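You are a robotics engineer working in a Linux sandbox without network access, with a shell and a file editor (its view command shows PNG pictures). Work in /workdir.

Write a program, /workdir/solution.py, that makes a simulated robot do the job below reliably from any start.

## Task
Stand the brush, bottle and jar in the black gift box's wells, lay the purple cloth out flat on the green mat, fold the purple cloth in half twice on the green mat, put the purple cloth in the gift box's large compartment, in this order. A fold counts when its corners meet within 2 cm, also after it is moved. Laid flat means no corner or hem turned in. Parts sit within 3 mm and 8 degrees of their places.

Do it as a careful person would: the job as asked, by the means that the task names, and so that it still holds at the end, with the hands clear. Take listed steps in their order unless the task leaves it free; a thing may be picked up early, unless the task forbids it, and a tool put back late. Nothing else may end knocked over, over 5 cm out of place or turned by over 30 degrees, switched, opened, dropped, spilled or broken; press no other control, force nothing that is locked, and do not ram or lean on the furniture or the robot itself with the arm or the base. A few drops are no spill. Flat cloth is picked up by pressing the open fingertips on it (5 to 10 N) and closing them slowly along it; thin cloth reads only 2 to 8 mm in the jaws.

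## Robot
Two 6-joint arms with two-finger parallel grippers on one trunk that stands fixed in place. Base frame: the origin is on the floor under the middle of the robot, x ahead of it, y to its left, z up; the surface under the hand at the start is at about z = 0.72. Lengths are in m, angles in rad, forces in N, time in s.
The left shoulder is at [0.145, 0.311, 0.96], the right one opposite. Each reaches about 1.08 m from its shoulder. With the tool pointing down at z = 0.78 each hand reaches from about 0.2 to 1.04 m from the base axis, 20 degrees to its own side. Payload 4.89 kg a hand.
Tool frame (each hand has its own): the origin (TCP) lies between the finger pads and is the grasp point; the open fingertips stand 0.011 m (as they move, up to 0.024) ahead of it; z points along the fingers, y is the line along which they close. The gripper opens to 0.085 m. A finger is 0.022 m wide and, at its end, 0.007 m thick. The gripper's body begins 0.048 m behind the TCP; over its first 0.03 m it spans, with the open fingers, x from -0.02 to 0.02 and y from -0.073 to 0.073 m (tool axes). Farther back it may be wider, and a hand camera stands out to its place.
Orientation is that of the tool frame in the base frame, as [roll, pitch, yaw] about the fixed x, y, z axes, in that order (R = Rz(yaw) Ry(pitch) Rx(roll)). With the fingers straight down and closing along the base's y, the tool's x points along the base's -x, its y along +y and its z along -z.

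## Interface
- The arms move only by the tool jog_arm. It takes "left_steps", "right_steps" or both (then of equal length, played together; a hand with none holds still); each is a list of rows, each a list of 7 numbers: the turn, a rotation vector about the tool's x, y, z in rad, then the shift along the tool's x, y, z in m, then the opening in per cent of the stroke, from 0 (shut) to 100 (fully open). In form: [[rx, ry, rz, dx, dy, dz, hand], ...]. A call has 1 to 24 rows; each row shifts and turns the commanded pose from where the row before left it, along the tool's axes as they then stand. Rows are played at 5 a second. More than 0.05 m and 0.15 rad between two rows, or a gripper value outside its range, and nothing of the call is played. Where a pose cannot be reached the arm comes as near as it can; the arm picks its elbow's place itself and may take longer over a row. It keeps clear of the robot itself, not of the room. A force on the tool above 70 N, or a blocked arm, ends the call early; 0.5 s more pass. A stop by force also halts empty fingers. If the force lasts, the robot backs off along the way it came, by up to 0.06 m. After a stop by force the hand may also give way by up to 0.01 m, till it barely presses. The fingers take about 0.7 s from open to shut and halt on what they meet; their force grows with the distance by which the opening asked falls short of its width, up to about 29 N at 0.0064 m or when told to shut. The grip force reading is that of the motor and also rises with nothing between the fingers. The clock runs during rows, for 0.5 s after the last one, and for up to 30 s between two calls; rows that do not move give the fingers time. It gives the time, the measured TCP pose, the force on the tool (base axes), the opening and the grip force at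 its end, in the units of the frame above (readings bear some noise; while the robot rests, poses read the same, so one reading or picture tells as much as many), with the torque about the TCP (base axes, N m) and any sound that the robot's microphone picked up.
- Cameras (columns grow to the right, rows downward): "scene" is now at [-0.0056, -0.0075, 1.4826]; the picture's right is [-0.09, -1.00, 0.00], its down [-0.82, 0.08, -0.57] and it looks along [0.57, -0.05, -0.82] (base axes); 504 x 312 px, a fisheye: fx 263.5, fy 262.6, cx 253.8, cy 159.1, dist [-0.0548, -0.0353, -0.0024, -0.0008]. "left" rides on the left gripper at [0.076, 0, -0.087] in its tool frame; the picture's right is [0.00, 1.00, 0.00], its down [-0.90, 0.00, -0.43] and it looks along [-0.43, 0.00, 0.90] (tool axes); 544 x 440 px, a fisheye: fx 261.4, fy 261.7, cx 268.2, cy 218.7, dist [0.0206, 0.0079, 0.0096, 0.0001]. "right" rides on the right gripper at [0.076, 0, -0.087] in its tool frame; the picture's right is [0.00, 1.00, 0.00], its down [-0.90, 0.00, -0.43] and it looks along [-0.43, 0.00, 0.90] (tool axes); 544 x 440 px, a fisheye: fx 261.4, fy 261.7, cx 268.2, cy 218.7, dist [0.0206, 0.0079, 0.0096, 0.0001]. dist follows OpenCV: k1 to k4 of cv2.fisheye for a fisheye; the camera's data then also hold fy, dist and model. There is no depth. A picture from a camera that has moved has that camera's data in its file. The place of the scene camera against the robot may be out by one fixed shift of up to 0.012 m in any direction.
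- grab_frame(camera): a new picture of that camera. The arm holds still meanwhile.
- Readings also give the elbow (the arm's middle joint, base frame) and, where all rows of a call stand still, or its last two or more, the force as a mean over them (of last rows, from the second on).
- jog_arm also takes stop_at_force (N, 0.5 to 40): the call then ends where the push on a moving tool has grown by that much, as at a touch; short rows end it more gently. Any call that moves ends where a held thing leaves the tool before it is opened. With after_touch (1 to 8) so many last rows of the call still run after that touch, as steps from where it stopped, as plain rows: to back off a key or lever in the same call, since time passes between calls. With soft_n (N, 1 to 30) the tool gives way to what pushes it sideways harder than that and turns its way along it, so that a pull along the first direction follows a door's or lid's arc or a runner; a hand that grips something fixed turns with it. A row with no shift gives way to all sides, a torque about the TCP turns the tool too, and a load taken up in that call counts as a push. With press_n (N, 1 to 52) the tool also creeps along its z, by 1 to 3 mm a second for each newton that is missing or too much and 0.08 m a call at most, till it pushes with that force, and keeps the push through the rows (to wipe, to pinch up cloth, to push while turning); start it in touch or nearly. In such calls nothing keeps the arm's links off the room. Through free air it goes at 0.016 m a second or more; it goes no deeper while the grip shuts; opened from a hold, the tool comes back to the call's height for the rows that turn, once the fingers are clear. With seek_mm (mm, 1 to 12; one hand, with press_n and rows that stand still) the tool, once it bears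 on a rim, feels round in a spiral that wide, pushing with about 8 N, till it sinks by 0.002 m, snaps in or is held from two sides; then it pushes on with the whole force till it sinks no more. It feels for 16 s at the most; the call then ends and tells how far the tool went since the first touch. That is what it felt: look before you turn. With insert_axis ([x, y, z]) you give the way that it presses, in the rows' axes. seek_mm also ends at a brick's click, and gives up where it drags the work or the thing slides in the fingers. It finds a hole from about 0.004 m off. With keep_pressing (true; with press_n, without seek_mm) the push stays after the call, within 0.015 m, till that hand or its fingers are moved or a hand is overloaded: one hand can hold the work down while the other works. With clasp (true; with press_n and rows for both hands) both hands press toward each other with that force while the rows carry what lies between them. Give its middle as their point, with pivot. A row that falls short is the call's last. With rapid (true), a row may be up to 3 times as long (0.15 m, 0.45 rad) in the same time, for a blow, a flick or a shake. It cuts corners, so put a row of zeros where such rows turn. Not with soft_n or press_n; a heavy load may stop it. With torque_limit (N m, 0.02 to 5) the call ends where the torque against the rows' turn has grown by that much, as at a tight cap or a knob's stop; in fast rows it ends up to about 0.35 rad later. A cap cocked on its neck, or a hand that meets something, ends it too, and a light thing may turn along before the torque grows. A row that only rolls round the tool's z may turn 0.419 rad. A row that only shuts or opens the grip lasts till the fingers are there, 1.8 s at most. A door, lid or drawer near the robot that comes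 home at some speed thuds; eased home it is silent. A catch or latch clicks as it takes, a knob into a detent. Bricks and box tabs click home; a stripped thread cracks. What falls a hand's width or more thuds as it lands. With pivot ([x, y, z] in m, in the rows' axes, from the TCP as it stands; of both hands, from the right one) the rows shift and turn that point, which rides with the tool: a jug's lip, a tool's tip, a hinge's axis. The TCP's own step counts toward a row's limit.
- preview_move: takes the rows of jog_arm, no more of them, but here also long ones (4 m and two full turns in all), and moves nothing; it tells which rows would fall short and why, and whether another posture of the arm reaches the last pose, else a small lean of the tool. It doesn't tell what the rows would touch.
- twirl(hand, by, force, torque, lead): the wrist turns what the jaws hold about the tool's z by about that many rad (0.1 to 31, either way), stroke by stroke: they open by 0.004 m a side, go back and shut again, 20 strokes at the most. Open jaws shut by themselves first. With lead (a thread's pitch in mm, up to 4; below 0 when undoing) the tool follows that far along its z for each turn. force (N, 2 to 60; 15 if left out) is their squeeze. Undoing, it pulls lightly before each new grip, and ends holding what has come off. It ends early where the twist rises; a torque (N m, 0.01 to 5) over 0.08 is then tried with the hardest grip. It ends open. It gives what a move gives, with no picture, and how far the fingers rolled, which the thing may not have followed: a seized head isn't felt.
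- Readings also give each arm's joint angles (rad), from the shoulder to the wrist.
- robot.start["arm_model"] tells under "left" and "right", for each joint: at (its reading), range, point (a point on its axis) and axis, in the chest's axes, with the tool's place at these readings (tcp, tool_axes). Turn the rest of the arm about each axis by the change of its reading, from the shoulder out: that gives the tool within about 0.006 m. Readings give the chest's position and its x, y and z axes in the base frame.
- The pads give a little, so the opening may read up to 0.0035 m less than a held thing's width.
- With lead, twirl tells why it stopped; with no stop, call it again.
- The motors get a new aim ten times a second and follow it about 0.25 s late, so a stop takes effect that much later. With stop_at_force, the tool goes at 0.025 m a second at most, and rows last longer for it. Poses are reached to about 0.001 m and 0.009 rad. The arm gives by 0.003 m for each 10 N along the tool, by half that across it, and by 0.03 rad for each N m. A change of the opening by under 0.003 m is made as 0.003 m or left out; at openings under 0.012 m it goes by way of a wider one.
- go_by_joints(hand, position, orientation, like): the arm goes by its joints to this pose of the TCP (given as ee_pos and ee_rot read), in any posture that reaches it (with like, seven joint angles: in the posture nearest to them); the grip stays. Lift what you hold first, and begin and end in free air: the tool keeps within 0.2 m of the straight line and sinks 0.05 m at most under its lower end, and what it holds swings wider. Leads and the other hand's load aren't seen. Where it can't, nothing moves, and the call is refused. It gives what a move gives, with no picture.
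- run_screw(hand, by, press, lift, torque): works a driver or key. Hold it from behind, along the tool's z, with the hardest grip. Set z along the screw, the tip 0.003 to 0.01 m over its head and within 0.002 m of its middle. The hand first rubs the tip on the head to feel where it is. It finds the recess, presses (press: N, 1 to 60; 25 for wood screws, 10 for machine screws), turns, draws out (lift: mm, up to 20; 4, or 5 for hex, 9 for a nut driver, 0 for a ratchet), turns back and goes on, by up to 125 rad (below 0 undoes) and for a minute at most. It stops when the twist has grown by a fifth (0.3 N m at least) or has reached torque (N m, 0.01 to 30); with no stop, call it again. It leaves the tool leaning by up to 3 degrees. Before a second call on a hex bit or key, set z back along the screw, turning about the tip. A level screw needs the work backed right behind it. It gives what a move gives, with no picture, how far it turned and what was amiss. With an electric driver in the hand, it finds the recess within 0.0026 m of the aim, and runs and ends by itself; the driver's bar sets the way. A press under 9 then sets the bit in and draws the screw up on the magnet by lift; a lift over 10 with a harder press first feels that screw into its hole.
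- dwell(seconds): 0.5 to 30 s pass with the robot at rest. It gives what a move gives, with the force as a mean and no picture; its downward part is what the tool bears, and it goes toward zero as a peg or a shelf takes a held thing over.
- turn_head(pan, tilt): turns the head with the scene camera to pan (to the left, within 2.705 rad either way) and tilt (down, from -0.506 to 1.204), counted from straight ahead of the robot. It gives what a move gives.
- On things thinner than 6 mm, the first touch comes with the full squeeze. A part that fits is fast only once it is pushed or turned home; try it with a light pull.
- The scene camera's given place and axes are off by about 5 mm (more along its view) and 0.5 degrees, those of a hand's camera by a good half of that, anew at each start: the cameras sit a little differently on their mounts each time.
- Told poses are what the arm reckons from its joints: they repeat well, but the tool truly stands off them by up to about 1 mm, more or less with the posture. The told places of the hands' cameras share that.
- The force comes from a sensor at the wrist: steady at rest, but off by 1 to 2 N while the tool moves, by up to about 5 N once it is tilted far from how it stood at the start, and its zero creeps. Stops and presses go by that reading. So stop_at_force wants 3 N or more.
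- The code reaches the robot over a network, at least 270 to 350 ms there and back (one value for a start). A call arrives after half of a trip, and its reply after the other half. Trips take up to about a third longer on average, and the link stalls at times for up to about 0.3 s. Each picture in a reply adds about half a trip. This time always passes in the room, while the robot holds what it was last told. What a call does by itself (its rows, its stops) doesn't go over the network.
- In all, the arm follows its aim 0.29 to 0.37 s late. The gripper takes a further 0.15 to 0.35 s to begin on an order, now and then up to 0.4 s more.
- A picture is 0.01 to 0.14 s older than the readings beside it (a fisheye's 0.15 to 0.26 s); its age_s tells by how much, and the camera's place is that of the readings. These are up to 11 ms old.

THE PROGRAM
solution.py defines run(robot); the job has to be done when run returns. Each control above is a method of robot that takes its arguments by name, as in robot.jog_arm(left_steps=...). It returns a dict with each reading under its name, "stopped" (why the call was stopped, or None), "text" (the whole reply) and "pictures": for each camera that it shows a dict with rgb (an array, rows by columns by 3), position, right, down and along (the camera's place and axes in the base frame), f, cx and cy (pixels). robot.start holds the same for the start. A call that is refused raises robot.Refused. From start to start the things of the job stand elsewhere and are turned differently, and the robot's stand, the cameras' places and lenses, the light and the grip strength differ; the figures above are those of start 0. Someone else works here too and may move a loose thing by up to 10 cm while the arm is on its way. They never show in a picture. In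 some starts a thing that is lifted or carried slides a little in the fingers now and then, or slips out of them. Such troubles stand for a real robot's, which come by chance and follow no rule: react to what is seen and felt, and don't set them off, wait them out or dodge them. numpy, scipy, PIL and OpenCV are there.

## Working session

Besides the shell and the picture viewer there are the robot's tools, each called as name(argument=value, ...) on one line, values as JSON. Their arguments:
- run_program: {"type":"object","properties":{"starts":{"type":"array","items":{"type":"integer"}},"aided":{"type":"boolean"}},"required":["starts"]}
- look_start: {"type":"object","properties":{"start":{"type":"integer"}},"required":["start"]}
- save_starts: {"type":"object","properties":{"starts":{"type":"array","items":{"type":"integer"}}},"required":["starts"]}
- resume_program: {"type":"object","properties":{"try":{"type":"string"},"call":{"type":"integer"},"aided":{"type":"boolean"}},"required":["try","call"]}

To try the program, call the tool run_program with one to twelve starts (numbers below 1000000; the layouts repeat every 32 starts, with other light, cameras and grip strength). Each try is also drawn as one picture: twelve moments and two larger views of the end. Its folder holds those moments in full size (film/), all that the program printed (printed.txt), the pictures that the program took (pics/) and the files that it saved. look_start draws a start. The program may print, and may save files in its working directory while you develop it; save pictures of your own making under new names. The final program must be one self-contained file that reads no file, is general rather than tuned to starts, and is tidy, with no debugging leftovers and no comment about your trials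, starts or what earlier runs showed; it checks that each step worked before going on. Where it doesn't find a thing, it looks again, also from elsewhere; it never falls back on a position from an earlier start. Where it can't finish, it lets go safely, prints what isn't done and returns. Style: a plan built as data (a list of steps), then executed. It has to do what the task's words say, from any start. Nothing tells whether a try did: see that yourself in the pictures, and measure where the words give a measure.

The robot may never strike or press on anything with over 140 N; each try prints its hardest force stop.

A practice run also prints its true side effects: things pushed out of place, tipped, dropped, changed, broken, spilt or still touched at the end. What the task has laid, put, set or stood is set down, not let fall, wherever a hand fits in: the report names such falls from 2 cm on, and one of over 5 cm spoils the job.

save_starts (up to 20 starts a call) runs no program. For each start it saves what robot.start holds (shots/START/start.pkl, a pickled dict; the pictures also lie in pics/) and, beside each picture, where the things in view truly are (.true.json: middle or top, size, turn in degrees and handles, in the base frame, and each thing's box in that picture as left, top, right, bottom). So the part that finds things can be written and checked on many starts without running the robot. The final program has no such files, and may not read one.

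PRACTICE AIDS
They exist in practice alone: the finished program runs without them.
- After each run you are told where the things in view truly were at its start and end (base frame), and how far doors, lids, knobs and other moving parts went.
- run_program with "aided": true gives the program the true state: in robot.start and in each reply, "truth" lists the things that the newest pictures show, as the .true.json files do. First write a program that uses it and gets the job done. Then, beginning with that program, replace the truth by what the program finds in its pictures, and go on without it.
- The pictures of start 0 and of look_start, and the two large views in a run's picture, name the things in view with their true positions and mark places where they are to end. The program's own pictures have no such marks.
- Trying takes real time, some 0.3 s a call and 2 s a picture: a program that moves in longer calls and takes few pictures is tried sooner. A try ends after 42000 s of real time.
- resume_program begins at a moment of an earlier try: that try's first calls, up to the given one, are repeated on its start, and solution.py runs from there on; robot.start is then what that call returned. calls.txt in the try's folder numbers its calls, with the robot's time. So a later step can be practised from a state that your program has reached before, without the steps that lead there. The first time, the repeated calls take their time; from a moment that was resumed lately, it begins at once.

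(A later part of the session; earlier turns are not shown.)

```bash
cd /workdir; cat dev/fold.py dev/e14.py dev/dbg.py
```

```text
# ---------------------------------------------------------------- folding and stowing the cloth

LAYS = dict(A=(0.03, 0.0, False, 0.025), B=(0.1, 0.0, False, 0.025), C=(0.1, 0.55, False, 0.025), D=(0.1, 0.0, True, 0.025), F=(0.1, 0.0, False, 0.049), G=(0.03, 0.55, False, 0.025))


class Folder:
    """Folds the flat cloth twice and puts it in the box.

    Lifted by the line of the fold, the cloth hangs doubled, and is laid down so.
    """

    HANG = 0.128             # how far the cloth hangs below the fingers that hold its fold
    RUN = 0.1                # how far its hems are drawn along as it is laid down

    def __init__(self, hands):
        self.hands, self.room, self.arms = hands, hands.room, hands.arms
        self.folds = []          # the sides of the cloth on which its folds lie

    def across(self, middle, line):
        """How awkward it is to pinch the cloth, folded once, at both ends of a line; allowing for it to lie a little further off."""
        pinches = [Pinch(middle + 0.012 * unit(middle) + side * 0.05 * line, leftward(line), 0.045) for side in (1, -1)]
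        left, right = sorted(pinches, key=lambda pinch: -pinch.place @ leftward(unit(middle)))
        return np.clip(self.hands.best_poses(dict(left=left, right=right))[0] - 0.65, 0, 9)

    def best_laying(self, poses, width, sequel):
        """How to turn the hanging cloth, the way to lead it and where its middle is to lie; `sequel` tells the cost for what follows."""
        room, hands, options = self.room, self.hands, []
        t0 = time.process_time()  # dbg
        between, obstacles = np.mean([q[:2] for q in poses.values()], 0), room.obstacles()
        spots = [room.spot(*offset) for offset in itertools.product(np.linspace(-0.12, 0.12, 9), repeat=2)]
        for turn, side in itertools.product(np.linspace(-np.pi / 2, np.pi / 2, 9), (1, -1)):
            spin = turned(UP * turn)[:2, :2]
            lead = side * spin @ leftward(unit(poses["left"][:2] - between))
            corners = np.array([a * SIDE / 4 * lead + b * width / 2 * leftward(lead) for a in (1, -1) for b in (1, -1)])
            for spot in spots:
                inside = room.within_mat(spot + corners)
                free = free_from(obstacles, spot - lead * self.RUN / 2, lead, (SIDE / 4 + 0.02 + self.RUN / 2, width / 2))
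                if inside > 0.01:
                    options.append((25 * max(0.035 - inside, 0) + 40 * max(0.03 - free, 0) + 0.1 * abs(turn)
                                    + 0.5 * length(spot - room.HANDY * room.out), turn, spin, lead, spot))
        best = (np.inf,)
        for cost, turn, spin, lead, spot in sorted(options, key=lambda each: each[0]):
            ends = {hand: pose(spot + lead * (self.HANG - SIDE / 4) + spin @ (q[:2] - between), q[2], q[3] + turn, spin @ q[4:])
                    for hand, q in poses.items()}
            extras = (lambda: sum(2 * max(self.arms.within_reach(hand, q)[4:] @ lead, 0) for hand, q in ends.items()),
                      lambda: hands.awkward(ends),
                      lambda: 0.5 * hands.awkward({hand: shifted(q, -lead * (self.HANG + self.RUN), self.HANG) for hand, q in ends.items()}),
                      lambda: sequel(spot, lead))
            for extra in extras:
                cost += extra() if cost < best[0] - 0.1 else 0.1
            if cost < best[0] - 0.1:
                best = (cost, ends, lead, spot)
        DBG.log("     laying", round(best[0], 2), "turn", round(best[1]["left"][3] - poses["left"][3], 2), "lead", best[2], "at", best[3], "cpu", round(time.process_time() - t0, 1))  # dbg
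        return best[1:]

    def hem_reaches(self, hand):
        """How far the cloth is seen to reach to either side of the ridge that the hands hold."""
        view, here = self.arms.look(hand), self.hands.fingertips(hand)[:2]
        inward, steps = unit(self.hands.fingertips(OTHER[hand])[:2] - here), np.arange(0.09, 0.175, 0.001)
        lines = here + np.arange(0, 0.045, 0.005)[:, None, None] * inward
        reaches = []
        for side in (1, -1):
            points = at_height(lines + side * steps[:, None] * leftward(inward), TABLE + 0.004)
            shown = view.shows(points)[:, 25:60].all(1)
            if shown.any():
                reaches.append(steps[0] + 0.001 * np.median((view.sample(purpleness(view), points) > 0).sum(1)[shown]))
        return reaches

    def take_fold(self, outline, ways, insets, opening, thickness, attempt):
        """Pinch up the line that halves the cloth, along the easiest of the ways; returns the hands' poses."""
        hands, options = self.hands, []
        for way in ways:
            first, second = outline.halving(way)
            line = unit(second - first)
            options.append(hands.easiest([Pinch(place, leftward(line), opening) for place in (first + insets[0] * line, second - insets[1] * line)]))
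        pinches = min(options, key=lambda each: hands.best_poses(each)[0])
        DBG.log("     take fold", insets, opening, round(hands.best_poses(pinches)[0], 2))  # dbg
        hands.pinch(pinches, outline, again=False)
        reaches = np.array([reach for hand in HANDS for reach in self.hem_reaches(hand)])
        DBG.rel("pinched", self.arms, HANDS, pinches["left"].inward, True); DBG.log("     reaches", (reaches * 1000).round())  # dbg
        if attempt < 3 and (reaches.min(initial=1) < 0.122 - 0.002 * attempt or min(map(self.arms.opening, HANDS)) < thickness):
            hands.unpinch({hand: pinch.inward for hand, pinch in pinches.items()}, opening + 0.012, 0.0)
            raise Trouble("the fingers did not catch the line of the fold")

    def lay_doubled(self, width, low, sequel):
        """Lift the cloth by the ridge that the hands hold, and lay it on the mat with that fold ahead."""
        arms, hands = self.arms, self.hands
        now = {hand: arms.pose(hand) for hand in HANDS}
        poses = {hand: pose(hands.fingertips(hand), TABLE + 0.028, q[3], unit(q[4:]) * min(length(q[4:]), 0.16)) for hand, q in now.items()}
        ends, lead, hands.seen_at = self.best_laying(poses, width, sequel)
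        turn = ends["left"][3] - poses["left"][3]
        first = {hand: q[:2] - lead * (self.HANG + self.RUN + 0.02) for hand, q in ends.items()}
        between, goal, legs = *(np.mean([q[:2] for q in each.values()], 0) for each in (poses, first)), []
        for share in np.linspace(0, 1, 2 + int(abs(turn) / 0.15)):
            spin = turned(UP * turn * share)[:2, :2]
            legs.append({hand: hands.reaching(hand, between + share * (goal - between) + spin @ (q[:2] - between), self.HANG + 0.045,
                                              q[3] + share * turn, spin @ q[4:]) for hand, q in poses.items()})
        hands.carry(legs, step=0.025, rest=2)
        DBG.rel("hanging", arms, HANDS, lead)  # dbg
        for name in V["lays"]:
            run, tilt, wipe, step = LAYS[name]
            h = self.HANG
            tilted = {hand: hands.reaching(hand, q[:2], low, q[3], q[4:] - lead * tilt) for hand, q in ends.items()}
            if tilt and any(length(q[4:]) > 0.68 or q[2] > TABLE + 0.034 for q in tilted.values()) or tilt and (hands.awkward(tilted) > 2.4 or arms.apart(tilted) < 0.014):
                tilt, name = 0.0, name + "0"
            path = [(h + run + 0.02, h + 0.025), (h + run, h - 0.006), (0.9 * h + 0.55 * run, 0.9 * h), (0.6 * h + 0.25 * run, 0.6 * h),
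                    (0.045 + 0.1 * run, 0.028), (0.022, low + 0.002), (0.0, low)]
            legs = [{hand: hands.reaching(hand, q[:2] - lead * back, height, q[3], q[4:] - lead * tilt * min(1, 1.3 * max(0, 1 - height / h)))
                     for hand, q in ends.items()} for back, height in path]
            hands.carry(legs[:1], rest=2)
            hands.carry(legs[1:], step=step)
            if wipe:
                hands.touch_down(HANDS, 3)
                arms.play({hand: [(shifted(arms.pose(hand), lead * by), 0.0) for by in (0, 0, 0.005, 0.01, 0.015)] for hand in HANDS}, press_n=2)
            DBG.rel("carried" + name, arms, HANDS, lead, True); DBG.log("       lean", [(arms.pose(hand)[4:] @ np.c_[lead, leftward(lead)]).round(2) for hand in HANDS], [round(hands.fingertips(hand)[2] - TABLE, 4) for hand in HANDS], [arms.readings[hand + "_force"][2] for hand in HANDS])  # dbg
            if name[0] != V["lays"][-1]:
                hands.carry([{hand: shifted(q, z=0.02) for hand, q in leg.items()} for leg in legs[3::-1]], step=0.04)
        if tilt:
            hands.let_go(HANDS, 0.016, 0.02 * lead, 0.022)
        else:
            hands.let_go(HANDS, 0.04, V["sweep"] * lead, 0.003)
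        self.folds = [turned(UP * turn)[:2, :2] @ fold for fold in self.folds] + [lead]

    def fold_once(self, attempt):
        room, hands = self.room, self.hands
        self.folds, outline = [], hands.find()
        DBG.state("flat", room, outline, 0.18)  # dbg
        ways = [unit(side) for side in np.diff(outline.corners[:3], axis=0)]
        self.take_fold(outline, ways, [0.02 + 0.018 * (attempt % 3)] * 2, V["open1"], 0.0015, attempt)
        self.lay_doubled(SIDE, 0.004, self.across)
        self.outline = hands.find(0.26, turns=(-1.2, 1.2))
        DBG.state("fold1", room, self.outline, 0.18); DBG.first = DBG.folded(1, self.folds[0])  # dbg

    def fold_again(self, attempt):
        room, hands = self.room, self.hands
        outline = hands.find(0.26, turns=(-1.2, 1.2)) if attempt else self.outline
        attempt and (DBG.state("refound", room, outline, 0.18), DBG.folded(1, self.folds[0]))  # dbg
        self.take_fold(outline, self.folds[:1], (V["inset2"], 0.02), V["open2"] + (0.0, 0.004, -0.003, 0.0)[attempt % 4], 0.0041, attempt)
        self.lay_doubled(SIDE / 2, 0.006, lambda spot, lead: hands.awkward({room.box_hand: pose(spot + 0.05 * lead, TABLE + 0.025, room.arms.azimuth(room.box_hand, spot))}))
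        self.outline = hands.find(0.2, turns=(-1.2, 1.2), z=TABLE + 0.005)
        DBG.state("fold2", room, self.outline, 0.13); DBG.folded(2, self.folds[1]); DBG.closeup("fold2", hands, self.outline.middle - 0.05 * sum(self.folds), 0.07)  # dbg

    def stow(self, attempt):
        room, arms, hands, outline = self.room, self.arms, self.hands, self.outline
        hand = min(HANDS, key=lambda hand: max(arms.stretch(hand, pose(xy, TABLE + 0.05)) for xy in (room.box.place, outline.middle)))
        attempt or room.find_box(hand)
        kind, margin, opening = V["stow"][attempt]
        edge = outline.halving(self.folds[1])[1]
        spine = unit(edge - outline.middle)
        if kind == "corner":
            edge = outline.points_out[(outline.outward @ sum(self.folds)).argmax()]
        way = unit(edge - outline.middle)
        pinch = pinch_at(edge, -way, margin, opening, 0.0)
        hands.pinch({hand: pinch._replace(shift=0.0) if kind == "middle" else pinch}, outline, again=False)
        DBG.log("stow pinch", V["stow"][attempt]); DBG.rel("pinched3", arms, [hand], way, True)  # dbg
        here, start = hands.fingertips(hand)[:2], arms.pose(hand)
        hang = 2 * length(edge - outline.middle) - margin - opening
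        home, obstacles, options = room.box(COMPARTMENT), room.obstacles(), []
        floor = home[2] - TABLE
        for quarter in range(4):
            turn = bearing(room.box.axes[:, 0]) + quarter * np.pi / 2 - bearing(spine)
            lead = heading(bearing(way) + turn)
            finish = home[:2] + turned(UP * turn)[:2, :2] @ (here - outline.middle) + lead * 0.007 * (kind != "middle")
            yaw = arms.unwound(hand, pose(finish, TABLE, start[3] + turn))[3]
            q = hands.reaching(hand, finish + lead * opening / 2, floor, yaw, opening=opening)
            behind = hands.reaching(hand, home[:2] - 0.13 * lead, 0.13, yaw)
            options.append((2 * length(q[4:]) + length(behind[4:]) + 0.2 * abs(yaw - start[3]) + 2 * max(arms.twist(hand, q) - 2.5, 0) + 3 * (lead @ room.box.axes[:2, 0] < -0.5)
                            + 100 * max(0.006 - clearance(q, opening, obstacles), 0), lead, finish, yaw, turn))
        _, lead, finish, yaw, turn = min(options, key=lambda each: each[0])
        rim = (finish - home[:2]) @ lead + (0.11 if kind == "corner" else 0.095)
        path = [(rim + 0.03, hang + 0.12), (rim + 0.03, hang + 0.025), (rim - 0.015, hang), (rim - 0.05, 0.75 * hang),
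                (0.025, 0.038), (-0.006, 0.026), (0.0, 0.014)]
        if kind == "middle":
            path = [(0.012, hang + 0.12), (0.012, hang + 0.025), (0.0, 0.04), (0.0, 0.016)]
        legs = hands.legs({hand: finish}, {hand: np.array([yaw, 0.0, 0.0])}, lead, [(back, floor + height) for back, height in path])
        lifted = hands.legs({hand: here - way * hang / 3 * (kind != "middle")}, {hand: start[3:]}, way, [(0.0, hang + room.floor(here)), (0.0, hang + 0.13)])
        hands.carry(lifted + legs[:1], step=0.025, rest=2)
        DBG.rel("hanging3", arms, [hand], lead, True)  # dbg
        hands.draw_out(legs[1:])
        DBG.rel("carried3", arms, [hand], lead, True)  # dbg
        hands.seen_at = home[:2]
        hands.unpinch({hand: -lead}, opening, 0.5 * (kind != "middle"), 3)
        self.folds = [turned(UP * turn)[:2, :2] @ fold for fold in self.folds]
        self.outline = outline = hands.find(0.22, turns=(-1.2, 1.2), z=home[2] + 0.005)
        DBG.log("off lead/left", ((outline.middle - home[:2]) @ np.c_[lead, leftward(lead)] * 1000).round()); DBG.state("stowed", room, outline, 0.13); DBG.folded(2, self.folds[1]); DBG.closeup("stowed", hands, home[:2], 0.12)  # dbg


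ORDER = [0, 3, 4, 6, 9, 10, 16, 19, 20, 23, 25, 31]
K = ORDER.index(START) if START in ORDER else 0
ST = [("spine", 0.004, 0.052), ("spine", 0.014, 0.05), ("middle", 0.047, 0.055), ("corner", 0.014, 0.055), ("spine", 0.002, 0.044)]


def variant(k):
    return dict(heel=[0.0, 0.012, 0.025][k % 3], single=k // 3 % 2, cap=560, open1=[0.039, 0.043][k // 2 % 2], open2=[0.043, 0.047][k % 2], inset2=[0.024, 0.03][k // 6 % 2],
                lays=["ABCD", "BCDA", "CDAB", "DABC", "FGDB", "GFBD"][k % 6], sweep=[0.02, 0.045][k // 3 % 2], stow=[ST[k % 4], ST[(k + 1 + k // 4) % 5]])


V = variant(K)


def run(robot):
    room = Workplace(robot); DBG.arms = room.arms; DBG.note(robot.start); hands = Pincher(room); S = Spreader(hands); F = Folder(hands)

    def tried(step, count):
        for k in range(count):
            try:
                return step(k)
            except Trouble as t:
                DBG.log('TROUBLE', t); S.put_down()
                if isinstance(t, Stuck): room.park()
        raise Trouble('gave up')
    tried(room.survey, 3); tried(room.calibrate, 3); tried(lambda k: room.find_box(room.box_hand), 2)
    for p in PARTS:
        t = DBG.truth.get(DBG.NAMES[p.name])
        if t: room.parts[p.name] = Frame(np.array(t['centre']) - UP * p.height / 2, turned(UP * np.radians(t['yaw'])))
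    DBG.log('PARTS DONE real', time.time() - DBG.t0)
    for k in range(K, K + 60, 5):
        V.update(variant(k)); DBG.log(V)
        try:
            S.lay_flat(); DBG.log('FLAT')
            tried(F.fold_once, 4)
            tried(F.fold_again, 4)
            F.stow(0)
            if DBG.now() < V['cap'] + 220: F.stow(1)
        except Trouble as t:
            DBG.log('TROUBLE', t); S.put_down()
        except SystemExit:
            S.put_down(); break
        except Exception:
            DBG.log(traceback.format_exc()); print('crash'); break
        if DBG.now() > V['cap'] - 150: break
    DBG.log('real', time.time() - DBG.t0)

import time, os, pickle, traceback
class _Dbg:
    def __init__(self):
        self.f = open('log.txt', 'w'); self.n = 0; self.arms = None; self.truth = {}; self.t0 = time.time(); self.views = 0
        os.makedirs('d', exist_ok=True)
    def now(self):
        return self.arms.readings['t'] if self.arms else 0
    def log(self, *a):
        with np.printoptions(precision=4, suppress=True, linewidth=200):
            print('%6.1f' % self.now(), *a, file=self.f, flush=True)
    def note(self, r):
        for t in r.get('truth') or []:
            self.truth[t['name']] = t
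    def saw(self, arms, cam, view):
        self.arms = arms; self.note(arms.readings); self.views += 1
        view.id = self.views; view.cam = cam; self.last = view
        pickle.dump(dict(view={k: v for k, v in view.__dict__.items()}, truth=dict(self.truth), readings={k: v for k, v in arms.readings.items() if k not in ('pictures', 'truth', 'text', 'arm_model')}), open('d/v%03d.pkl' % self.views, 'wb'))
    def corners(self):
        t = self.truth.get('purple cloth')
        return None if t is None else np.array(t['own_corners'])
    def cloth(self, tag):
        t = self.truth.get('purple cloth')
        if t:
            c = np.array(t['own_corners'])
            self.log(tag, 'TRUE open', t['lies_open'], 'top', t['top_z'], 'sides', np.linalg.norm(c - np.roll(c, -1, 0), axis=1).round(3), t['own_corners'], {k: v for k, v in t.items() if k not in ('name','centre','corners','own_corners','lies_open','top_z','box')})
    def pic(self, tag, view, centre, half=0.27, marks=(), outline=None, z=0.722, size=360):
        ch = Chart(centre, half, 2 * half / size, z)
        im = view.sample(view.rgb, ch.points).copy()
        P = lambda p: tuple(int(round(x)) for x in ch.cells(p[:2]))
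        if outline is not None:
            for p in outline[::3]: cv2.circle(im, P(p), 0, (255, 255, 255), -1)
        c = self.corners()
        if c is not None:
            for p in c: cv2.circle(im, P(p), 4, (255, 255, 0), 1)
        for p in marks: cv2.drawMarker(im, P(p), (255, 0, 0), cv2.MARKER_CROSS, 9, 1)
        im = np.ascontiguousarray(im.transpose(1, 0, 2)[::-1, ::-1])
        self.save(tag, im)
    def save(self, tag, im):
        self.n += 1
        cv2.imwrite('d/%03d_%s.png' % (self.n, tag), im[..., ::-1])
    NAMES = {'brush': 'velvet brush', 'bottle': 'cleaner bottle', 'jar': 'stylus gel jar'}
    def box(self, box, share):
        t = self.truth.get('black gift box')
        self.log('box', round(share, 2), t and ((box.place - t['centre'] + UP * 0.015) * 1000).round(1), t and round(np.degrees(wrap(bearing(box.axes[:, 0]) - np.radians(t['yaw']))), 1), 'tilt', round(np.degrees(box.tilt()), 1))
    def part(self, tag, part, frame, overlap):
        t = self.truth.get(self.NAMES[part.name])
        self.log(tag, part.name, round(overlap, 2), frame and t and ((frame(UP * part.height / 2) - t['centre']) * 1000).round(1), frame and round(np.degrees(frame.tilt())), t and t['tilt'])
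    def inhand(self, tag, fitter, part, hand, held):
        v = fitter.arms.look(hand); t = self.truth.get(self.NAMES[part.name]); tool = fitter.arms.frame(hand)
        want = tool * held.inverse(); f, o = part_closely(part, [v], want, (3, 1.5, 0.8)); m = UP * part.height / 2
        self.log('  inhand', tag, 'v', v.id, 'true', t and ((t['centre'] - want(m)) @ tool.axes * 1000).round(1), t and t['tilt'], 'seen', ((f(m) - want(m)) @ tool.axes * 1000).round(1), round(o, 2), 'open', fitter.arms.opening(hand))
        self.save(tag + part.name, v.rgb[100:380, 130:410])
    def seat(self, part):
        t, b = self.truth.get(self.NAMES[part.name]), self.truth.get('black gift box')
        if t and b:
            self.log('  TRUE seat', part.name, ((np.array(t['centre']) - b['centre'] + UP * (0.015 - part.height / 2)) @ turned(UP * np.radians(b['yaw'])) * 1000).round(1), 'tilt', t['tilt'], 'box', b['centre'], b['yaw'])
    def state(self, tag, room, outline=None, half=0.22, marks=()):
        """true corners in the table's frame (out, to_box, height), mm"""
        t = self.truth.get('purple cloth')
        if t:
            c = np.array(t['own_corners']); r = np.c_[(c[:, :2] - room.mat) @ room.out, (c[:, :2] - room.mat) @ room.to_box, c[:, 2] - TABLE]
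            self.log(tag, 'v', self.views, 'open', t['lies_open'], 'top', round((t['top_z'] - TABLE) * 1000), 'sides', (np.linalg.norm(c - np.roll(c, -1, 0), axis=1) * 1000).round().astype(int), 'dg', (np.linalg.norm(c[:2] - c[2:], axis=1) * 1000).round().astype(int), (r * 1000).round().astype(int).tolist())
        if outline is not None:
            self.log('     seen', round(outline.share, 2), (outline.sides * 1000).round().astype(int), 'gaps', (outline.gaps * 1000).round().astype(int), 'flaw', round(outline.flaw() * 1000, 1))
            self.pic(tag, self.last, outline.centre, half, marks, None)
    def held(self, tag, arms, hands, way, pic=False):
        """true corners against the fingertips (along way, leftward, up), mm"""
        self.truth.pop('purple cloth', None); v = arms.look(hands[0])
        if self.corners() is None: arms.look('scene')
        c = self.corners()
        if c is None: return
        for h in hands:
            d = c - arms.frame(h)(UP * 0.024); near = np.argsort(np.linalg.norm(d, axis=1))[:2 if len(hands) == 2 else 4]
            self.log('    ', tag, h, 'opening', arms.opening(h), (np.c_[d[near, :2] @ way, d[near, :2] @ leftward(way), d[near, 2]] * 1000).round().astype(int).tolist())
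        if pic: self.save(tag, v.rgb[60:400, 100:440])
    def rel(self, tag, arms, hands, way, pic=False):
        """all true corners against the middle of the fingertips (along way, leftward, up), mm"""
        self.truth.pop('purple cloth', None); v = arms.look(hands[0])
        if self.corners() is None: arms.look('scene')
        c = self.corners()
        if c is None: return
        d = c - np.mean([arms.frame(h)(UP * 0.024) for h in hands], 0)
        self.log('    ', tag, 'v', v.id, [arms.opening(h) for h in hands], (np.c_[d[:, :2] @ way, d[:, :2] @ leftward(way), d[:, 2]] * 1000).round().astype(int).tolist())
        if pic: self.save(tag, v.rgb[20:420, 40:504])
    first = 0.0; packet = False
    def closeup(self, tag, hands, xy, height):
        hands.watch(hands.room.handiest(xy), xy, height, (-1.3, 1.3)); self.log('     closeup', tag, 'v', self.views)
    def folded(self, times, way):
        c = self.corners()
        if c is None: return 0.0
        R = np.c_[way, leftward(way)]
        if times == 1:
            pairs = min(([(0, 1), (3, 2)], [(0, 3), (1, 2)]), key=lambda ps: sum(length(c[a] - c[b]) for a, b in ps))
            self.log('FOLDED1', [(round(length(c[a] - c[b]) * 1000), (np.append((c[a] - c[b])[:2] @ R, (c[a] - c[b])[2]) * 1000).round().astype(int).tolist()) for a, b in pairs])
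            return max(length(c[a] - c[b]) for a, b in pairs)
        else:
            self.log('FOLDED2', round(np.linalg.norm(c[:, None] - c, axis=2).max() * 1000), (np.c_[(c - c.mean(0))[:, :2] @ R, c[:, 2] - TABLE] * 1000).round().astype(int).tolist())
DBG = _Dbg()
START = int(os.getcwd().split('start')[-1]) if 'start' in os.getcwd() else 0
```

```bash
cd /workdir; cat dev/arms.py dev/room.py
```

```text
# ---------------------------------------------------------------- the arms

STROKE = 0.085


def fingertip(opening):
    """How far the fingertips stand ahead of the TCP."""
    return 0.024 - 0.013 * (max(opening - 0.01, 0) / 0.075) ** 2


def gripper_blocks(opening):
    """The gripper with its camera as blocks (low and high corner) in the tool's frame, for y >= 0."""
    tip, gap = fingertip(opening), opening / 2
    return np.array([[(-0.011, gap, tip - 0.038), (0.011, gap + 0.0075, tip)],
                     [(-0.014, gap, tip - 0.045), (0.014, gap + 0.016, tip - 0.026)],
                     [(-0.02, gap, -0.048), (0.02, gap + 0.031, tip - 0.045)],
                     [(-0.02, 0, -0.078), (0.02, max(gap + 0.031, 0.06), -0.048)],
                     [(-0.042, 0, -0.3), (0.042, 0.046, -0.078)],
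                     [(0.04, 0, -0.13), (0.1, 0.025, -0.078)]])


def clearance(q, opening, points):
    """How far a gripper at q keeps from the points, and (but for its fingertips) from the table."""
    blocks, tool = gripper_blocks(opening), frame_of(q)
    middles, halves = blocks.mean(1), (blocks[:, 1] - blocks[:, 0]) / 2
    upward = tool.axes[2] * (1, np.sign(-tool.axes[2, 1]), 1)
    above = (q[2] + middles @ upward - halves @ np.abs(upward))[1:].min() - TABLE
    local = tool.inverse()(points)
    local[:, 1] = np.abs(local[:, 1])
    outside = np.abs(local[:, None] - middles) - halves
    apart = np.linalg.norm(np.maximum(outside, 0), axis=2) + np.minimum(outside.max(2), 0)
    return min(above - 0.01, apart.min(initial=1.0))


class Slip(Trouble):
    """What a hand held has left it."""


class Stuck(Trouble):
    """An arm cannot go where it was to."""


class Arms:
    """Both arms, moved through poses in the base frame."""

    UPPER_ARM, FOREARM = 0.425, 0.3922
    REACH = 0.800            # shoulder to first wrist joint, a little short of a straight elbow
    FOLDED = 0.195           # the same with the elbow bent as far as it goes
    WRIST_SIDE, WRIST_OUT, WRIST_BACK = 0.1333, 0.0997, 0.242
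    ROLL = 2.9

    def __init__(self, robot):
        self.robot = robot
        self.readings = dict(robot.start)
        self.grip = {hand: STROKE for hand in HANDS}
        self.mount = {camera: np.zeros(6) for camera in HANDS + ("scene",)}
        chest = np.array(robot.start["chest position"])
        self.shoulder = {hand: chest + robot.start["arm_model"][hand]["point"][0] for hand in HANDS}

    def call(self, control, **arguments):
        try:
            reply = getattr(self.robot, control)(**arguments)
        except self.robot.Refused as refusal:
            raise Trouble(f"{control} was refused: {refusal}") from None
        self.readings.update(reply)
        DBG.note(reply)  # dbg
        return reply

    def look(self, camera):
        picture = self.call("grab_frame", camera=camera)["pictures"][camera]
        view = View(picture, self.opening(camera) if camera in HANDS else None).remounted(self.mount[camera])
        DBG.saw(self, camera, view)  # dbg
        return view

    def place(self, hand):
        return np.array(self.readings[hand + "_ee_pos"], float)

    def frame(self, hand):
        return Frame(self.place(hand), Rotation.from_euler("xyz", self.readings[hand + "_ee_rot"]).as_matrix())

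    def opening(self, hand):
        return self.readings[hand + "_opening"]

    def squeeze(self, hand):
        return self.readings[hand + "_grasp_force"]

    def pose(self, hand):
        q = pose_of(self.frame(hand))
        roll = self.readings[hand + "_joint angles"][6] * (1 if hand == "left" else -1)
        about = self.posture(hand, q)[0] + roll
        q[3] = about + wrap(q[3] - about)
        return q

    def posture(self, hand, q):
        """The way the arm points with the hand at q, and how far out and up its forearm ends."""
        along = frame_of(q).axes[:, 2]
        wrist = q[:3] - self.WRIST_BACK * along - self.shoulder[hand]
        side = self.WRIST_SIDE * (1 if hand == "left" else -1)
        azimuth = bearing(wrist) + np.arcsin(np.clip(side / length(wrist[:2]), -1, 1))
        joint = wrist - self.WRIST_OUT * unit(np.cross(along, at_height(leftward(heading(azimuth)), 0)))
        return azimuth, np.array([joint[:2] @ heading(azimuth), joint[2]])

    def stretch(self, hand, q):
        """By how much q is too far for the arm."""
        return length(self.posture(hand, q)[1]) - self.REACH

    def cramp(self, hand, q):
        """By how much q is too near for the arm."""
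        return self.FOLDED - length(self.posture(hand, q)[1])

    def links(self, hand, q):
        """Points along the arm, from the shoulder to the wrist, with the hand at q."""
        azimuth, end = self.posture(hand, q)
        span = length(end)
        rise = np.arccos(np.clip((self.UPPER_ARM ** 2 + span ** 2 - self.FOREARM ** 2) / (2 * self.UPPER_ARM * span), -1, 1))
        in_plane = np.linspace(self.UPPER_ARM * heading(bearing(end) + rise), end, 6)
        points = self.shoulder[hand] + in_plane @ np.array([at_height(heading(azimuth), 0), UP])
        aside = at_height(leftward(heading(azimuth)), 0) * self.WRIST_SIDE * (-1 if hand == "left" else 1)
        upper_arm = np.linspace(self.shoulder[hand], points[0], 4) + aside
        return np.vstack([upper_arm, points, points[-1] + aside / 2, points[-1] + aside, frame_of(q)(-UP * self.WRIST_BACK)])

    def clear_of(self, hand, q, opening, points):
        """How far the gripper and the arm keep from the points, with the hand at q."""
        free = clearance(q, opening, points)
        if length(q[4:]) > 0.4:
            free = min(free, np.linalg.norm(self.links(hand, q)[7:, None] - points, axis=2).min() - 0.075)
        return free

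    def apart(self, poses):
        """How much room is left between the two arms with the hands at these poses."""
        gripper = np.array([(0, 0, 0), (0, 0.04, -0.06), (0, -0.04, -0.06), (0.08, 0, -0.1), (0, 0, -0.16)])
        radii = np.append(np.full(13, 0.065), [0.03, 0.04, 0.04, 0.04, 0.055])
        first, second = (np.vstack([self.links(hand, q), frame_of(q)(gripper)]) for hand, q in poses.items())
        return (np.linalg.norm(first[:, None] - second, axis=2) - radii[:, None] - radii).min()

    def azimuth(self, hand, xy):
        return self.posture(hand, pose(xy, TABLE))[0]

    def unwound(self, hand, q, period=2 * np.pi):
        """Of the poses that do the same as q, the one that turns the wrist least."""
        ahead = self.posture(hand, q)[0]
        return shifted(q, yaw=ahead + wrap(q[3] - ahead, period) - q[3])

    def twist(self, hand, q):
        return abs(q[3] - self.posture(hand, q)[0])

    def leaned(self, hand, q, way=None, most=1.2):
        """q, leaning further (outward, or along `way`) just enough to be reached; None if that fails."""
        way = unit(q[:2] - self.shoulder[hand][:2]) if way is None else way

        def excess(lean):
            return self.stretch(hand, q + pose((0, 0), 0, 0, way * lean))
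        if excess(0.0) <= 0:
            return q
        if excess(most) > 0:
            return None
        return q + pose((0, 0), 0, 0, way * optimize.brentq(excess, 0.0, most, xtol=1e-3))

    def drawn_in(self, hand, q):
        """q, drawn toward the shoulder as far as the arm needs to reach it."""
        inward = unit(self.shoulder[hand][:2] - q[:2])
        return next((near for near in (shifted(q, inward * by) for by in np.arange(0, 0.3, 0.01)) if self.stretch(hand, near) <= 0), q)

    def within_reach(self, hand, q):
        """The nearest pose to q that the arm reaches: leaning outward, and drawn in if that is too little."""
        inward = unit(self.shoulder[hand][:2] - q[:2])
        q = q + pose((0, 0), 0, 0, inward * np.clip(self.cramp(hand, q) / self.WRIST_BACK, 0, 0.5))
        most = max(np.interp(q[2] - TABLE, (0.1, 0.18), (0.9, 1.2)) - length(q[4:]), 0.01)
        for step in range(150):
            reached = self.leaned(hand, shifted(q, inward * 0.004 * step), most=most)
            if reached is not None:
                ahead = self.posture(hand, reached)[0]
                return shifted(reached, yaw=np.clip(q[3], ahead - self.ROLL, ahead + self.ROLL) - q[3])
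        return q

    def play(self, paths, **options):
        """Play one (pose, opening) a row for each hand named; returns why it stopped, or None."""
        rows = {hand: [] for hand in paths}
        for hand, path in paths.items():
            before = self.frame(hand)
            for q, opening in path:
                step = before.inverse() * frame_of(q)
                rows[hand].append([*Rotation.from_matrix(step.axes).as_rotvec(), *step.place, 100 * opening / STROKE])
                before = frame_of(q)
        count = len(next(iter(rows.values())))
        for first in range(0, count, 24):
            reply = self.call("jog_arm", **{hand + "_steps": rows[hand][first:first + 24] for hand in rows}, **options)
            for hand in rows:
                self.grip[hand] = paths[hand][min(first + 24, count) - 1][1]
            if reply.get("stopped"):
                "as much as was asked" in reply["stopped"] or DBG.log("stopped", reply["stopped"][:130])  # dbg
                return reply["stopped"]
        return None

    def paths(self, routes, step=0.045):
        """Each hand's poses, row by row and in step with the other, from where it is through its route."""
        def steps(first, last):
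            jumps = last - first
            count = max(np.linalg.norm(jumps[:, :3], axis=1).max() / step, np.linalg.norm(jumps[:, 3:], axis=1).max() / 0.13)
            return np.linspace(first, last, max(int(np.ceil(count - 0.01)), 1) + 1)[1:]

        rows = [np.array([self.pose(hand) for hand in routes])]
        for leg in range(max(len(route) for route in routes.values())):
            for row in steps(rows[-1], np.array([route[min(leg, len(route) - 1)] for route in routes.values()])):
                rows += list(steps(rows[-1], np.array([self.within_reach(hand, q) for hand, q in zip(routes, row)])))
        return dict(zip(routes, map(list, np.swapaxes(rows, 0, 1))))

    def least_gap(self, routes):
        """How near these routes bring the arms to each other, where that is nearer than they are."""
        still, paths = {hand: self.pose(hand) for hand in HANDS}, self.paths(routes)
        gaps = np.array([self.apart({**still, **dict(zip(paths, row))}) for row in zip(*paths.values())])
        return gaps[gaps < gaps[0] - 0.01].min(initial=np.inf)

    def move(self, routes, grips=None, step=0.045, rest=0, **options):
        """Take each hand named through its list of poses; returns why it stopped, or None."""
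        grips, paths = {**self.grip, **(grips or {})}, self.paths(routes, step)
        if self.least_gap(routes) < -0.025:
            raise Stuck("the arms would get in each other's way")
        paths = {hand: path[1:] + [path[-1]] * rest for hand, path in paths.items()}
        stopped = self.play({hand: [(q, grips[hand]) for q in path] for hand, path in paths.items()}, **options)
        if stopped and "left the tool" in stopped:
            raise Slip("it slipped from the fingers")
        shortfall = max(length(self.place(hand) - paths[hand][-1][:3]) for hand in paths)
        if shortfall > 0.006 and not stopped: DBG.log("SHORT", {h: (np.round(self.pose(h), 3), np.round(paths[h][-1], 3)) for h in paths}, self.readings["text"][:200])  # dbg
        if shortfall > 0.02 and "stop_at_force" not in options:
            raise Stuck("an arm was held up on its way")
        return stopped

    def go(self, hand, *route, grip=None, **options):
        return self.move({hand: route}, None if grip is None else {hand: grip}, **options)

    def set_grips(self, grips, rows=2):
        return self.play({hand: [(self.pose(hand), grip)] * rows for hand, grip in grips.items()})

    def raised(self, hand, z):
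        """The hand's pose, lifted to z if it is lower."""
        return shifted(self.pose(hand), z=max(0.0, z - self.place(hand)[2]))

# ---------------------------------------------------------------- the workplace

def free_from(obstacles, middle, way, half):
    """How far the obstacles keep from an oblong round `middle`, with its first side along `way`."""
    return (np.abs((obstacles[:, :2] - middle) @ np.transpose([way, leftward(way)])) - half).max(1).min()


class Workplace:
    """What is known of the table, and the ways of looking at it."""

    HIGH = TABLE + 0.38      # over everything on and beside the table
    LOW = TABLE + 0.14       # over everything on the box's board
    HANDY = 0.55             # how far ahead of the robot both hands work best
    TABLE_END = 0.745        # from the mat's middle, past the box; tall furniture stands beyond

    def __init__(self, robot):
        self.arms = Arms(robot)
        self.mat = self.box = self.box_hand = None
        self.parts, self.filled = {}, set()
        self.dice = np.random.default_rng(0)

    def spot(self, out, along):
        """The place so far out from the mat's middle, and so far along toward the box."""
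        return self.mat + out * self.out + along * self.to_box

    def parking(self, hand):
        """Where a hand waits: high up before its shoulder, and well aside of the mat."""
        aside = self.arms.shoulder[hand][1]
        if self.box_hand:
            aside = max(aside, self.spot(self.middle, 0.5 if hand == self.box_hand else -0.45)[1], key=lambda y: y * aside)
        return pose((0.5, aside), self.HIGH + 0.08)

    def route(self, hand, q, aside):
        """A way to q over everything on the table; it rises and sinks so far `aside`, toward the arm's own side."""
        arms, now = self.arms, self.arms.pose(hand)
        z = max(q[2], self.HIGH if length(now[:2] - q[:2]) > 0.33 or now[2] > self.HIGH else self.LOW)
        if not aside:
            return [arms.drawn_in(hand, arms.raised(hand, z)), arms.drawn_in(hand, shifted(q, z=z - q[2])), q]
        side = np.array([0.0, np.copysign(aside, arms.shoulder[hand][1])])
        ends = [shifted(each, z=max(self.LOW - each[2], 0.0)) for each in (now, q)]
        first, last = (shifted(each, side * (each[2] < self.HIGH)) for each in ends)
        over = [arms.drawn_in(hand, shifted(each, z=max(z - each[2], 0.0))) for each in (first, last)]
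        return [ends[0], first, *over, last, ends[1], q]

    def bring(self, poses, grip=None, staying=()):
        """Take hands to their poses, clear of each other; park any other that is not `staying`."""
        arms = self.arms
        parkers = {hand: self.parking(hand) for hand in HANDS if hand not in poses and hand not in staying
                   and length(arms.pose(hand) - self.parking(hand)) > 0.03}
        if parkers and poses and arms.least_gap({hand: self.route(hand, q, 0.0) for hand, q in {**poses, **parkers}.items()}) < 0.03:
            self.bring(parkers, staying=HANDS)
            parkers = {}
        if poses or parkers:
            options = []
            for aside in (0.0, 0.12, 0.22):
                routes = {hand: self.route(hand, q, aside) for hand, q in {**poses, **parkers}.items()}
                options.append((min(arms.least_gap(routes), 0.025) - 0.04 * aside, routes))
                if options[0][0] > 0.02:
                    break
            arms.move(max(options, key=lambda each: each[0])[1], None if grip is None else dict.fromkeys(poses, grip), rest=2)

    def park(self):
        """Take both hands out of the way; one after the other where they hinder each other."""
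        arms = self.arms
        try:
            return self.bring({})
        except Stuck:
            pass
        for aside in (0.22, 0.0, 0.12):
            for hand in sorted(HANDS, key=lambda hand: arms.place(hand)[0]):
                with contextlib.suppress(Trouble):
                    arms.move({hand: self.route(hand, self.parking(hand), aside)})

    def crowding(self, hand, q):
        """How deep the arm would come into the room beside the table, or into the other arm's, with the hand at q."""
        points = self.arms.links(hand, q)
        beyond = (points[:, :2] - self.mat) @ self.to_box - self.TABLE_END + 0.08
        return max(0.0, np.minimum(beyond, self.HIGH - points[:, 2]).max(), 0.38 - length(q[:2] - self.arms.shoulder[OTHER[hand]][:2]))

    def handiest(self, xy):
        """The hand that works at xy with the least strain."""
        def strain(hand):
            q = pose(xy, TABLE + 0.05)
            return self.arms.stretch(hand, q) + 1.5 * self.crowding(hand, self.arms.within_reach(hand, q))
        return min(HANDS, key=strain)

    def views_of(self, hand, xy, z, turns):
        """Pictures with the hand above xy and its wrist turned several ways."""
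        arms = self.arms
        ahead = arms.azimuth(hand, xy)
        turns = sorted(turns, reverse=bool(arms.pose(hand)[3] > ahead))
        views = []
        for turn in turns:
            self.bring({hand: pose(xy, z, ahead + turn)}, arms.grip[hand] if arms.squeeze(hand) > 3 else STROKE)
            views.append(arms.look(hand))
        return views

    def head_views(self, pans=(0.45, -0.45, 0.0), tilt=0.92):
        self.park()
        views = []
        for pan in pans:
            self.arms.call("turn_head", pan=pan, tilt=tilt)
            views.append(self.arms.look("scene"))
        return views

    def survey(self, attempt):
        """Find the mat and the box with the head's camera."""
        views = self.head_views(np.array([0.45, -0.45, 0.0]) * (1 + 0.5 * attempt), 0.92 + 0.15 * (-1) ** attempt * attempt)
        corners = mat_corners(views)
        if corners is None:
            raise Trouble("the green mat is not in sight")
        self.mat = corners.mean(0)
        score, self.box = max((box_roughly(view, self.mat, 0.6) for view in views), key=lambda found: found[0])
        if score < 0.5:
            raise Trouble("the gift box is not in sight")
        ways = [unit(side) for side in corners - np.roll(corners, 1, 0)]
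        self.to_box = max(ways, key=lambda way: way @ (self.box.place[:2] - self.mat))
        self.out = max(leftward(self.to_box), -leftward(self.to_box), key=lambda way: way[0])
        self.left = leftward(self.out)
        self.box_hand = "left" if self.to_box @ self.left > 0 else "right"
        self.middle = self.HANDY - self.mat @ self.out
        DBG.log("mat", self.mat, "out", self.out, "box", score, self.box.place)  # dbg

    def calibrate(self, attempt):
        """Measure how each hand's camera sits on its mount, from views of the mat's lines."""
        arms = self.arms
        for hand in HANDS:
            offset = self.mat - arms.shoulder[hand][:2]
            centre = self.mat - unit(offset) * np.clip(length(offset) - 0.65, -0.06, 0.12)
            arms.mount[hand], views = np.zeros(6), []
            for turn, aside, height in ((-2.0, 0.07, 0.28), (0.0, -0.07, 0.28), (2.0, 0.07, 0.28), (2.2, -0.05, 0.14),
                                        (0.7, 0.06, 0.14), (-0.7, -0.06, 0.14), (-2.2, 0.0, 0.14)):
                xy = centre + aside * leftward(unit(offset))
                views += self.views_of(hand, xy, TABLE + height + 0.01 * attempt, [turn])
            error = mount_error(views, centre)
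            DBG.log("mount", hand, error * 1000)  # dbg
            if length(error[:3]) > 0.016 or length(error[3:]) > 0.035:
                raise Trouble(f"the {hand} camera's views of the mat do not agree")
            arms.mount[hand] = error

    def find_box(self, hand):
        """Measure where the box stands now, looking wider for it if it has gone from its place."""
        guess = self.box
        for attempt in range(4):
            views = self.views_of(hand, guess((0.09, 0.0, 0.0))[:2], self.LOW + 0.01, (-1.57, 0.0, 1.57))
            box, share = box_closely(views, guess, self.filled)
            DBG.box(box, share)  # dbg
            if share > 0.55 and length(box.place - guess.place) < 0.03:
                for part in PARTS:
                    if part.well in self.filled:
                        self.parts[part.name] = box * self.box.inverse() * self.parts[part.name]
                self.box = box
                return views
            if share > 0.55:
                guess = box
            elif attempt < 2:
                view, = self.views_of(hand, guess.place[:2], self.HIGH, [1.5 * attempt])
                guess = box_roughly(view, guess.place, 0.15)[1]
            else:
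                guess = max((box_roughly(view, self.mat, 0.6) for view in self.head_views()), key=lambda found: found[0])[1]
        raise Trouble("the gift box could not be measured")

    def find_part(self, part):
        """Find roughly where a part is, with ever wider looks."""
        known = self.parts.get(part.name)
        centre = self.box.place[:2] if known is None else known.place[:2]
        away = unit(centre - self.arms.shoulder[self.handiest(centre)][:2])
        for xy in (centre, centre + 0.15 * away, (centre + self.mat) / 2, centre - 0.15 * away):
            views = self.views_of(self.handiest(xy), xy, self.HIGH - 0.03, (-2.0, 0.0, 2.0))
            for each in PARTS:
                if each is part or each.name not in self.parts:
                    frame, overlap = spot_part(each, views, xy, 0.42)
                    DBG.part("spot", each, frame, overlap)  # dbg
                    if overlap > 0.45:
                        self.parts[each.name] = frame
                    elif each is part:
                        self.parts.pop(part.name, None)
            if part.name in self.parts:
                return
        raise Trouble(f"the {part.name} is not in sight")

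    def measure_part(self, part, hand):
        """Measure a part from close by; False if it is not near where it was last seen."""
        for _ in range(3):
            xy = self.parts[part.name](UP * part.height / 2)[:2]
            views = self.views_of(hand, xy, self.LOW, (-1.57, 0.0, 1.57))
            frame, overlap = spot_part(part, views, xy, 0.14)
            if overlap > 0.45:
                frame, overlap = part_closely(part, views, frame, (1.5, 0.8))
            DBG.part("measure", part, frame, overlap)  # dbg
            if overlap <= 0.45:
                return False
            self.parts[part.name] = frame
            if length(frame(UP * part.height / 2)[:2] - xy) < 0.025 and overlap > 0.58:
                return True
        return False

    def floor(self, xy):
        """How far above the table the fingertips would come to bear at xy."""
        inside = (np.abs(self.box.inverse()(at_height(xy, TABLE))[:2]) < BOX[:2] / 2).all()
        return self.box(COMPARTMENT)[2] - TABLE if inside else 0.0

    def obstacles(self, but=None):
        """Points on the box and on the parts."""
        rim = oblong(BOX[:2] - BOX_WALL, 0.004)[0]
        clouds = [self.box(at_height(rim, z)) for z in (BOX[2], BOX[2] - 0.012)]
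        for part in PARTS:
            if part is not but and part.name in self.parts:
                points = np.vstack([piece.points for piece in part.pieces])
                if not part.round:
                    points = at_height(oblong((part.width, 0.1), 0.005)[0], part.height)
                clouds.append(self.parts[part.name](points))
        return np.vstack(clouds)

    def within_mat(self, points):
        """How far the points keep within the mat's edges."""
        return (MAT / 2 - np.abs((points - self.mat) @ np.transpose([self.out, self.to_box]))).min()
```

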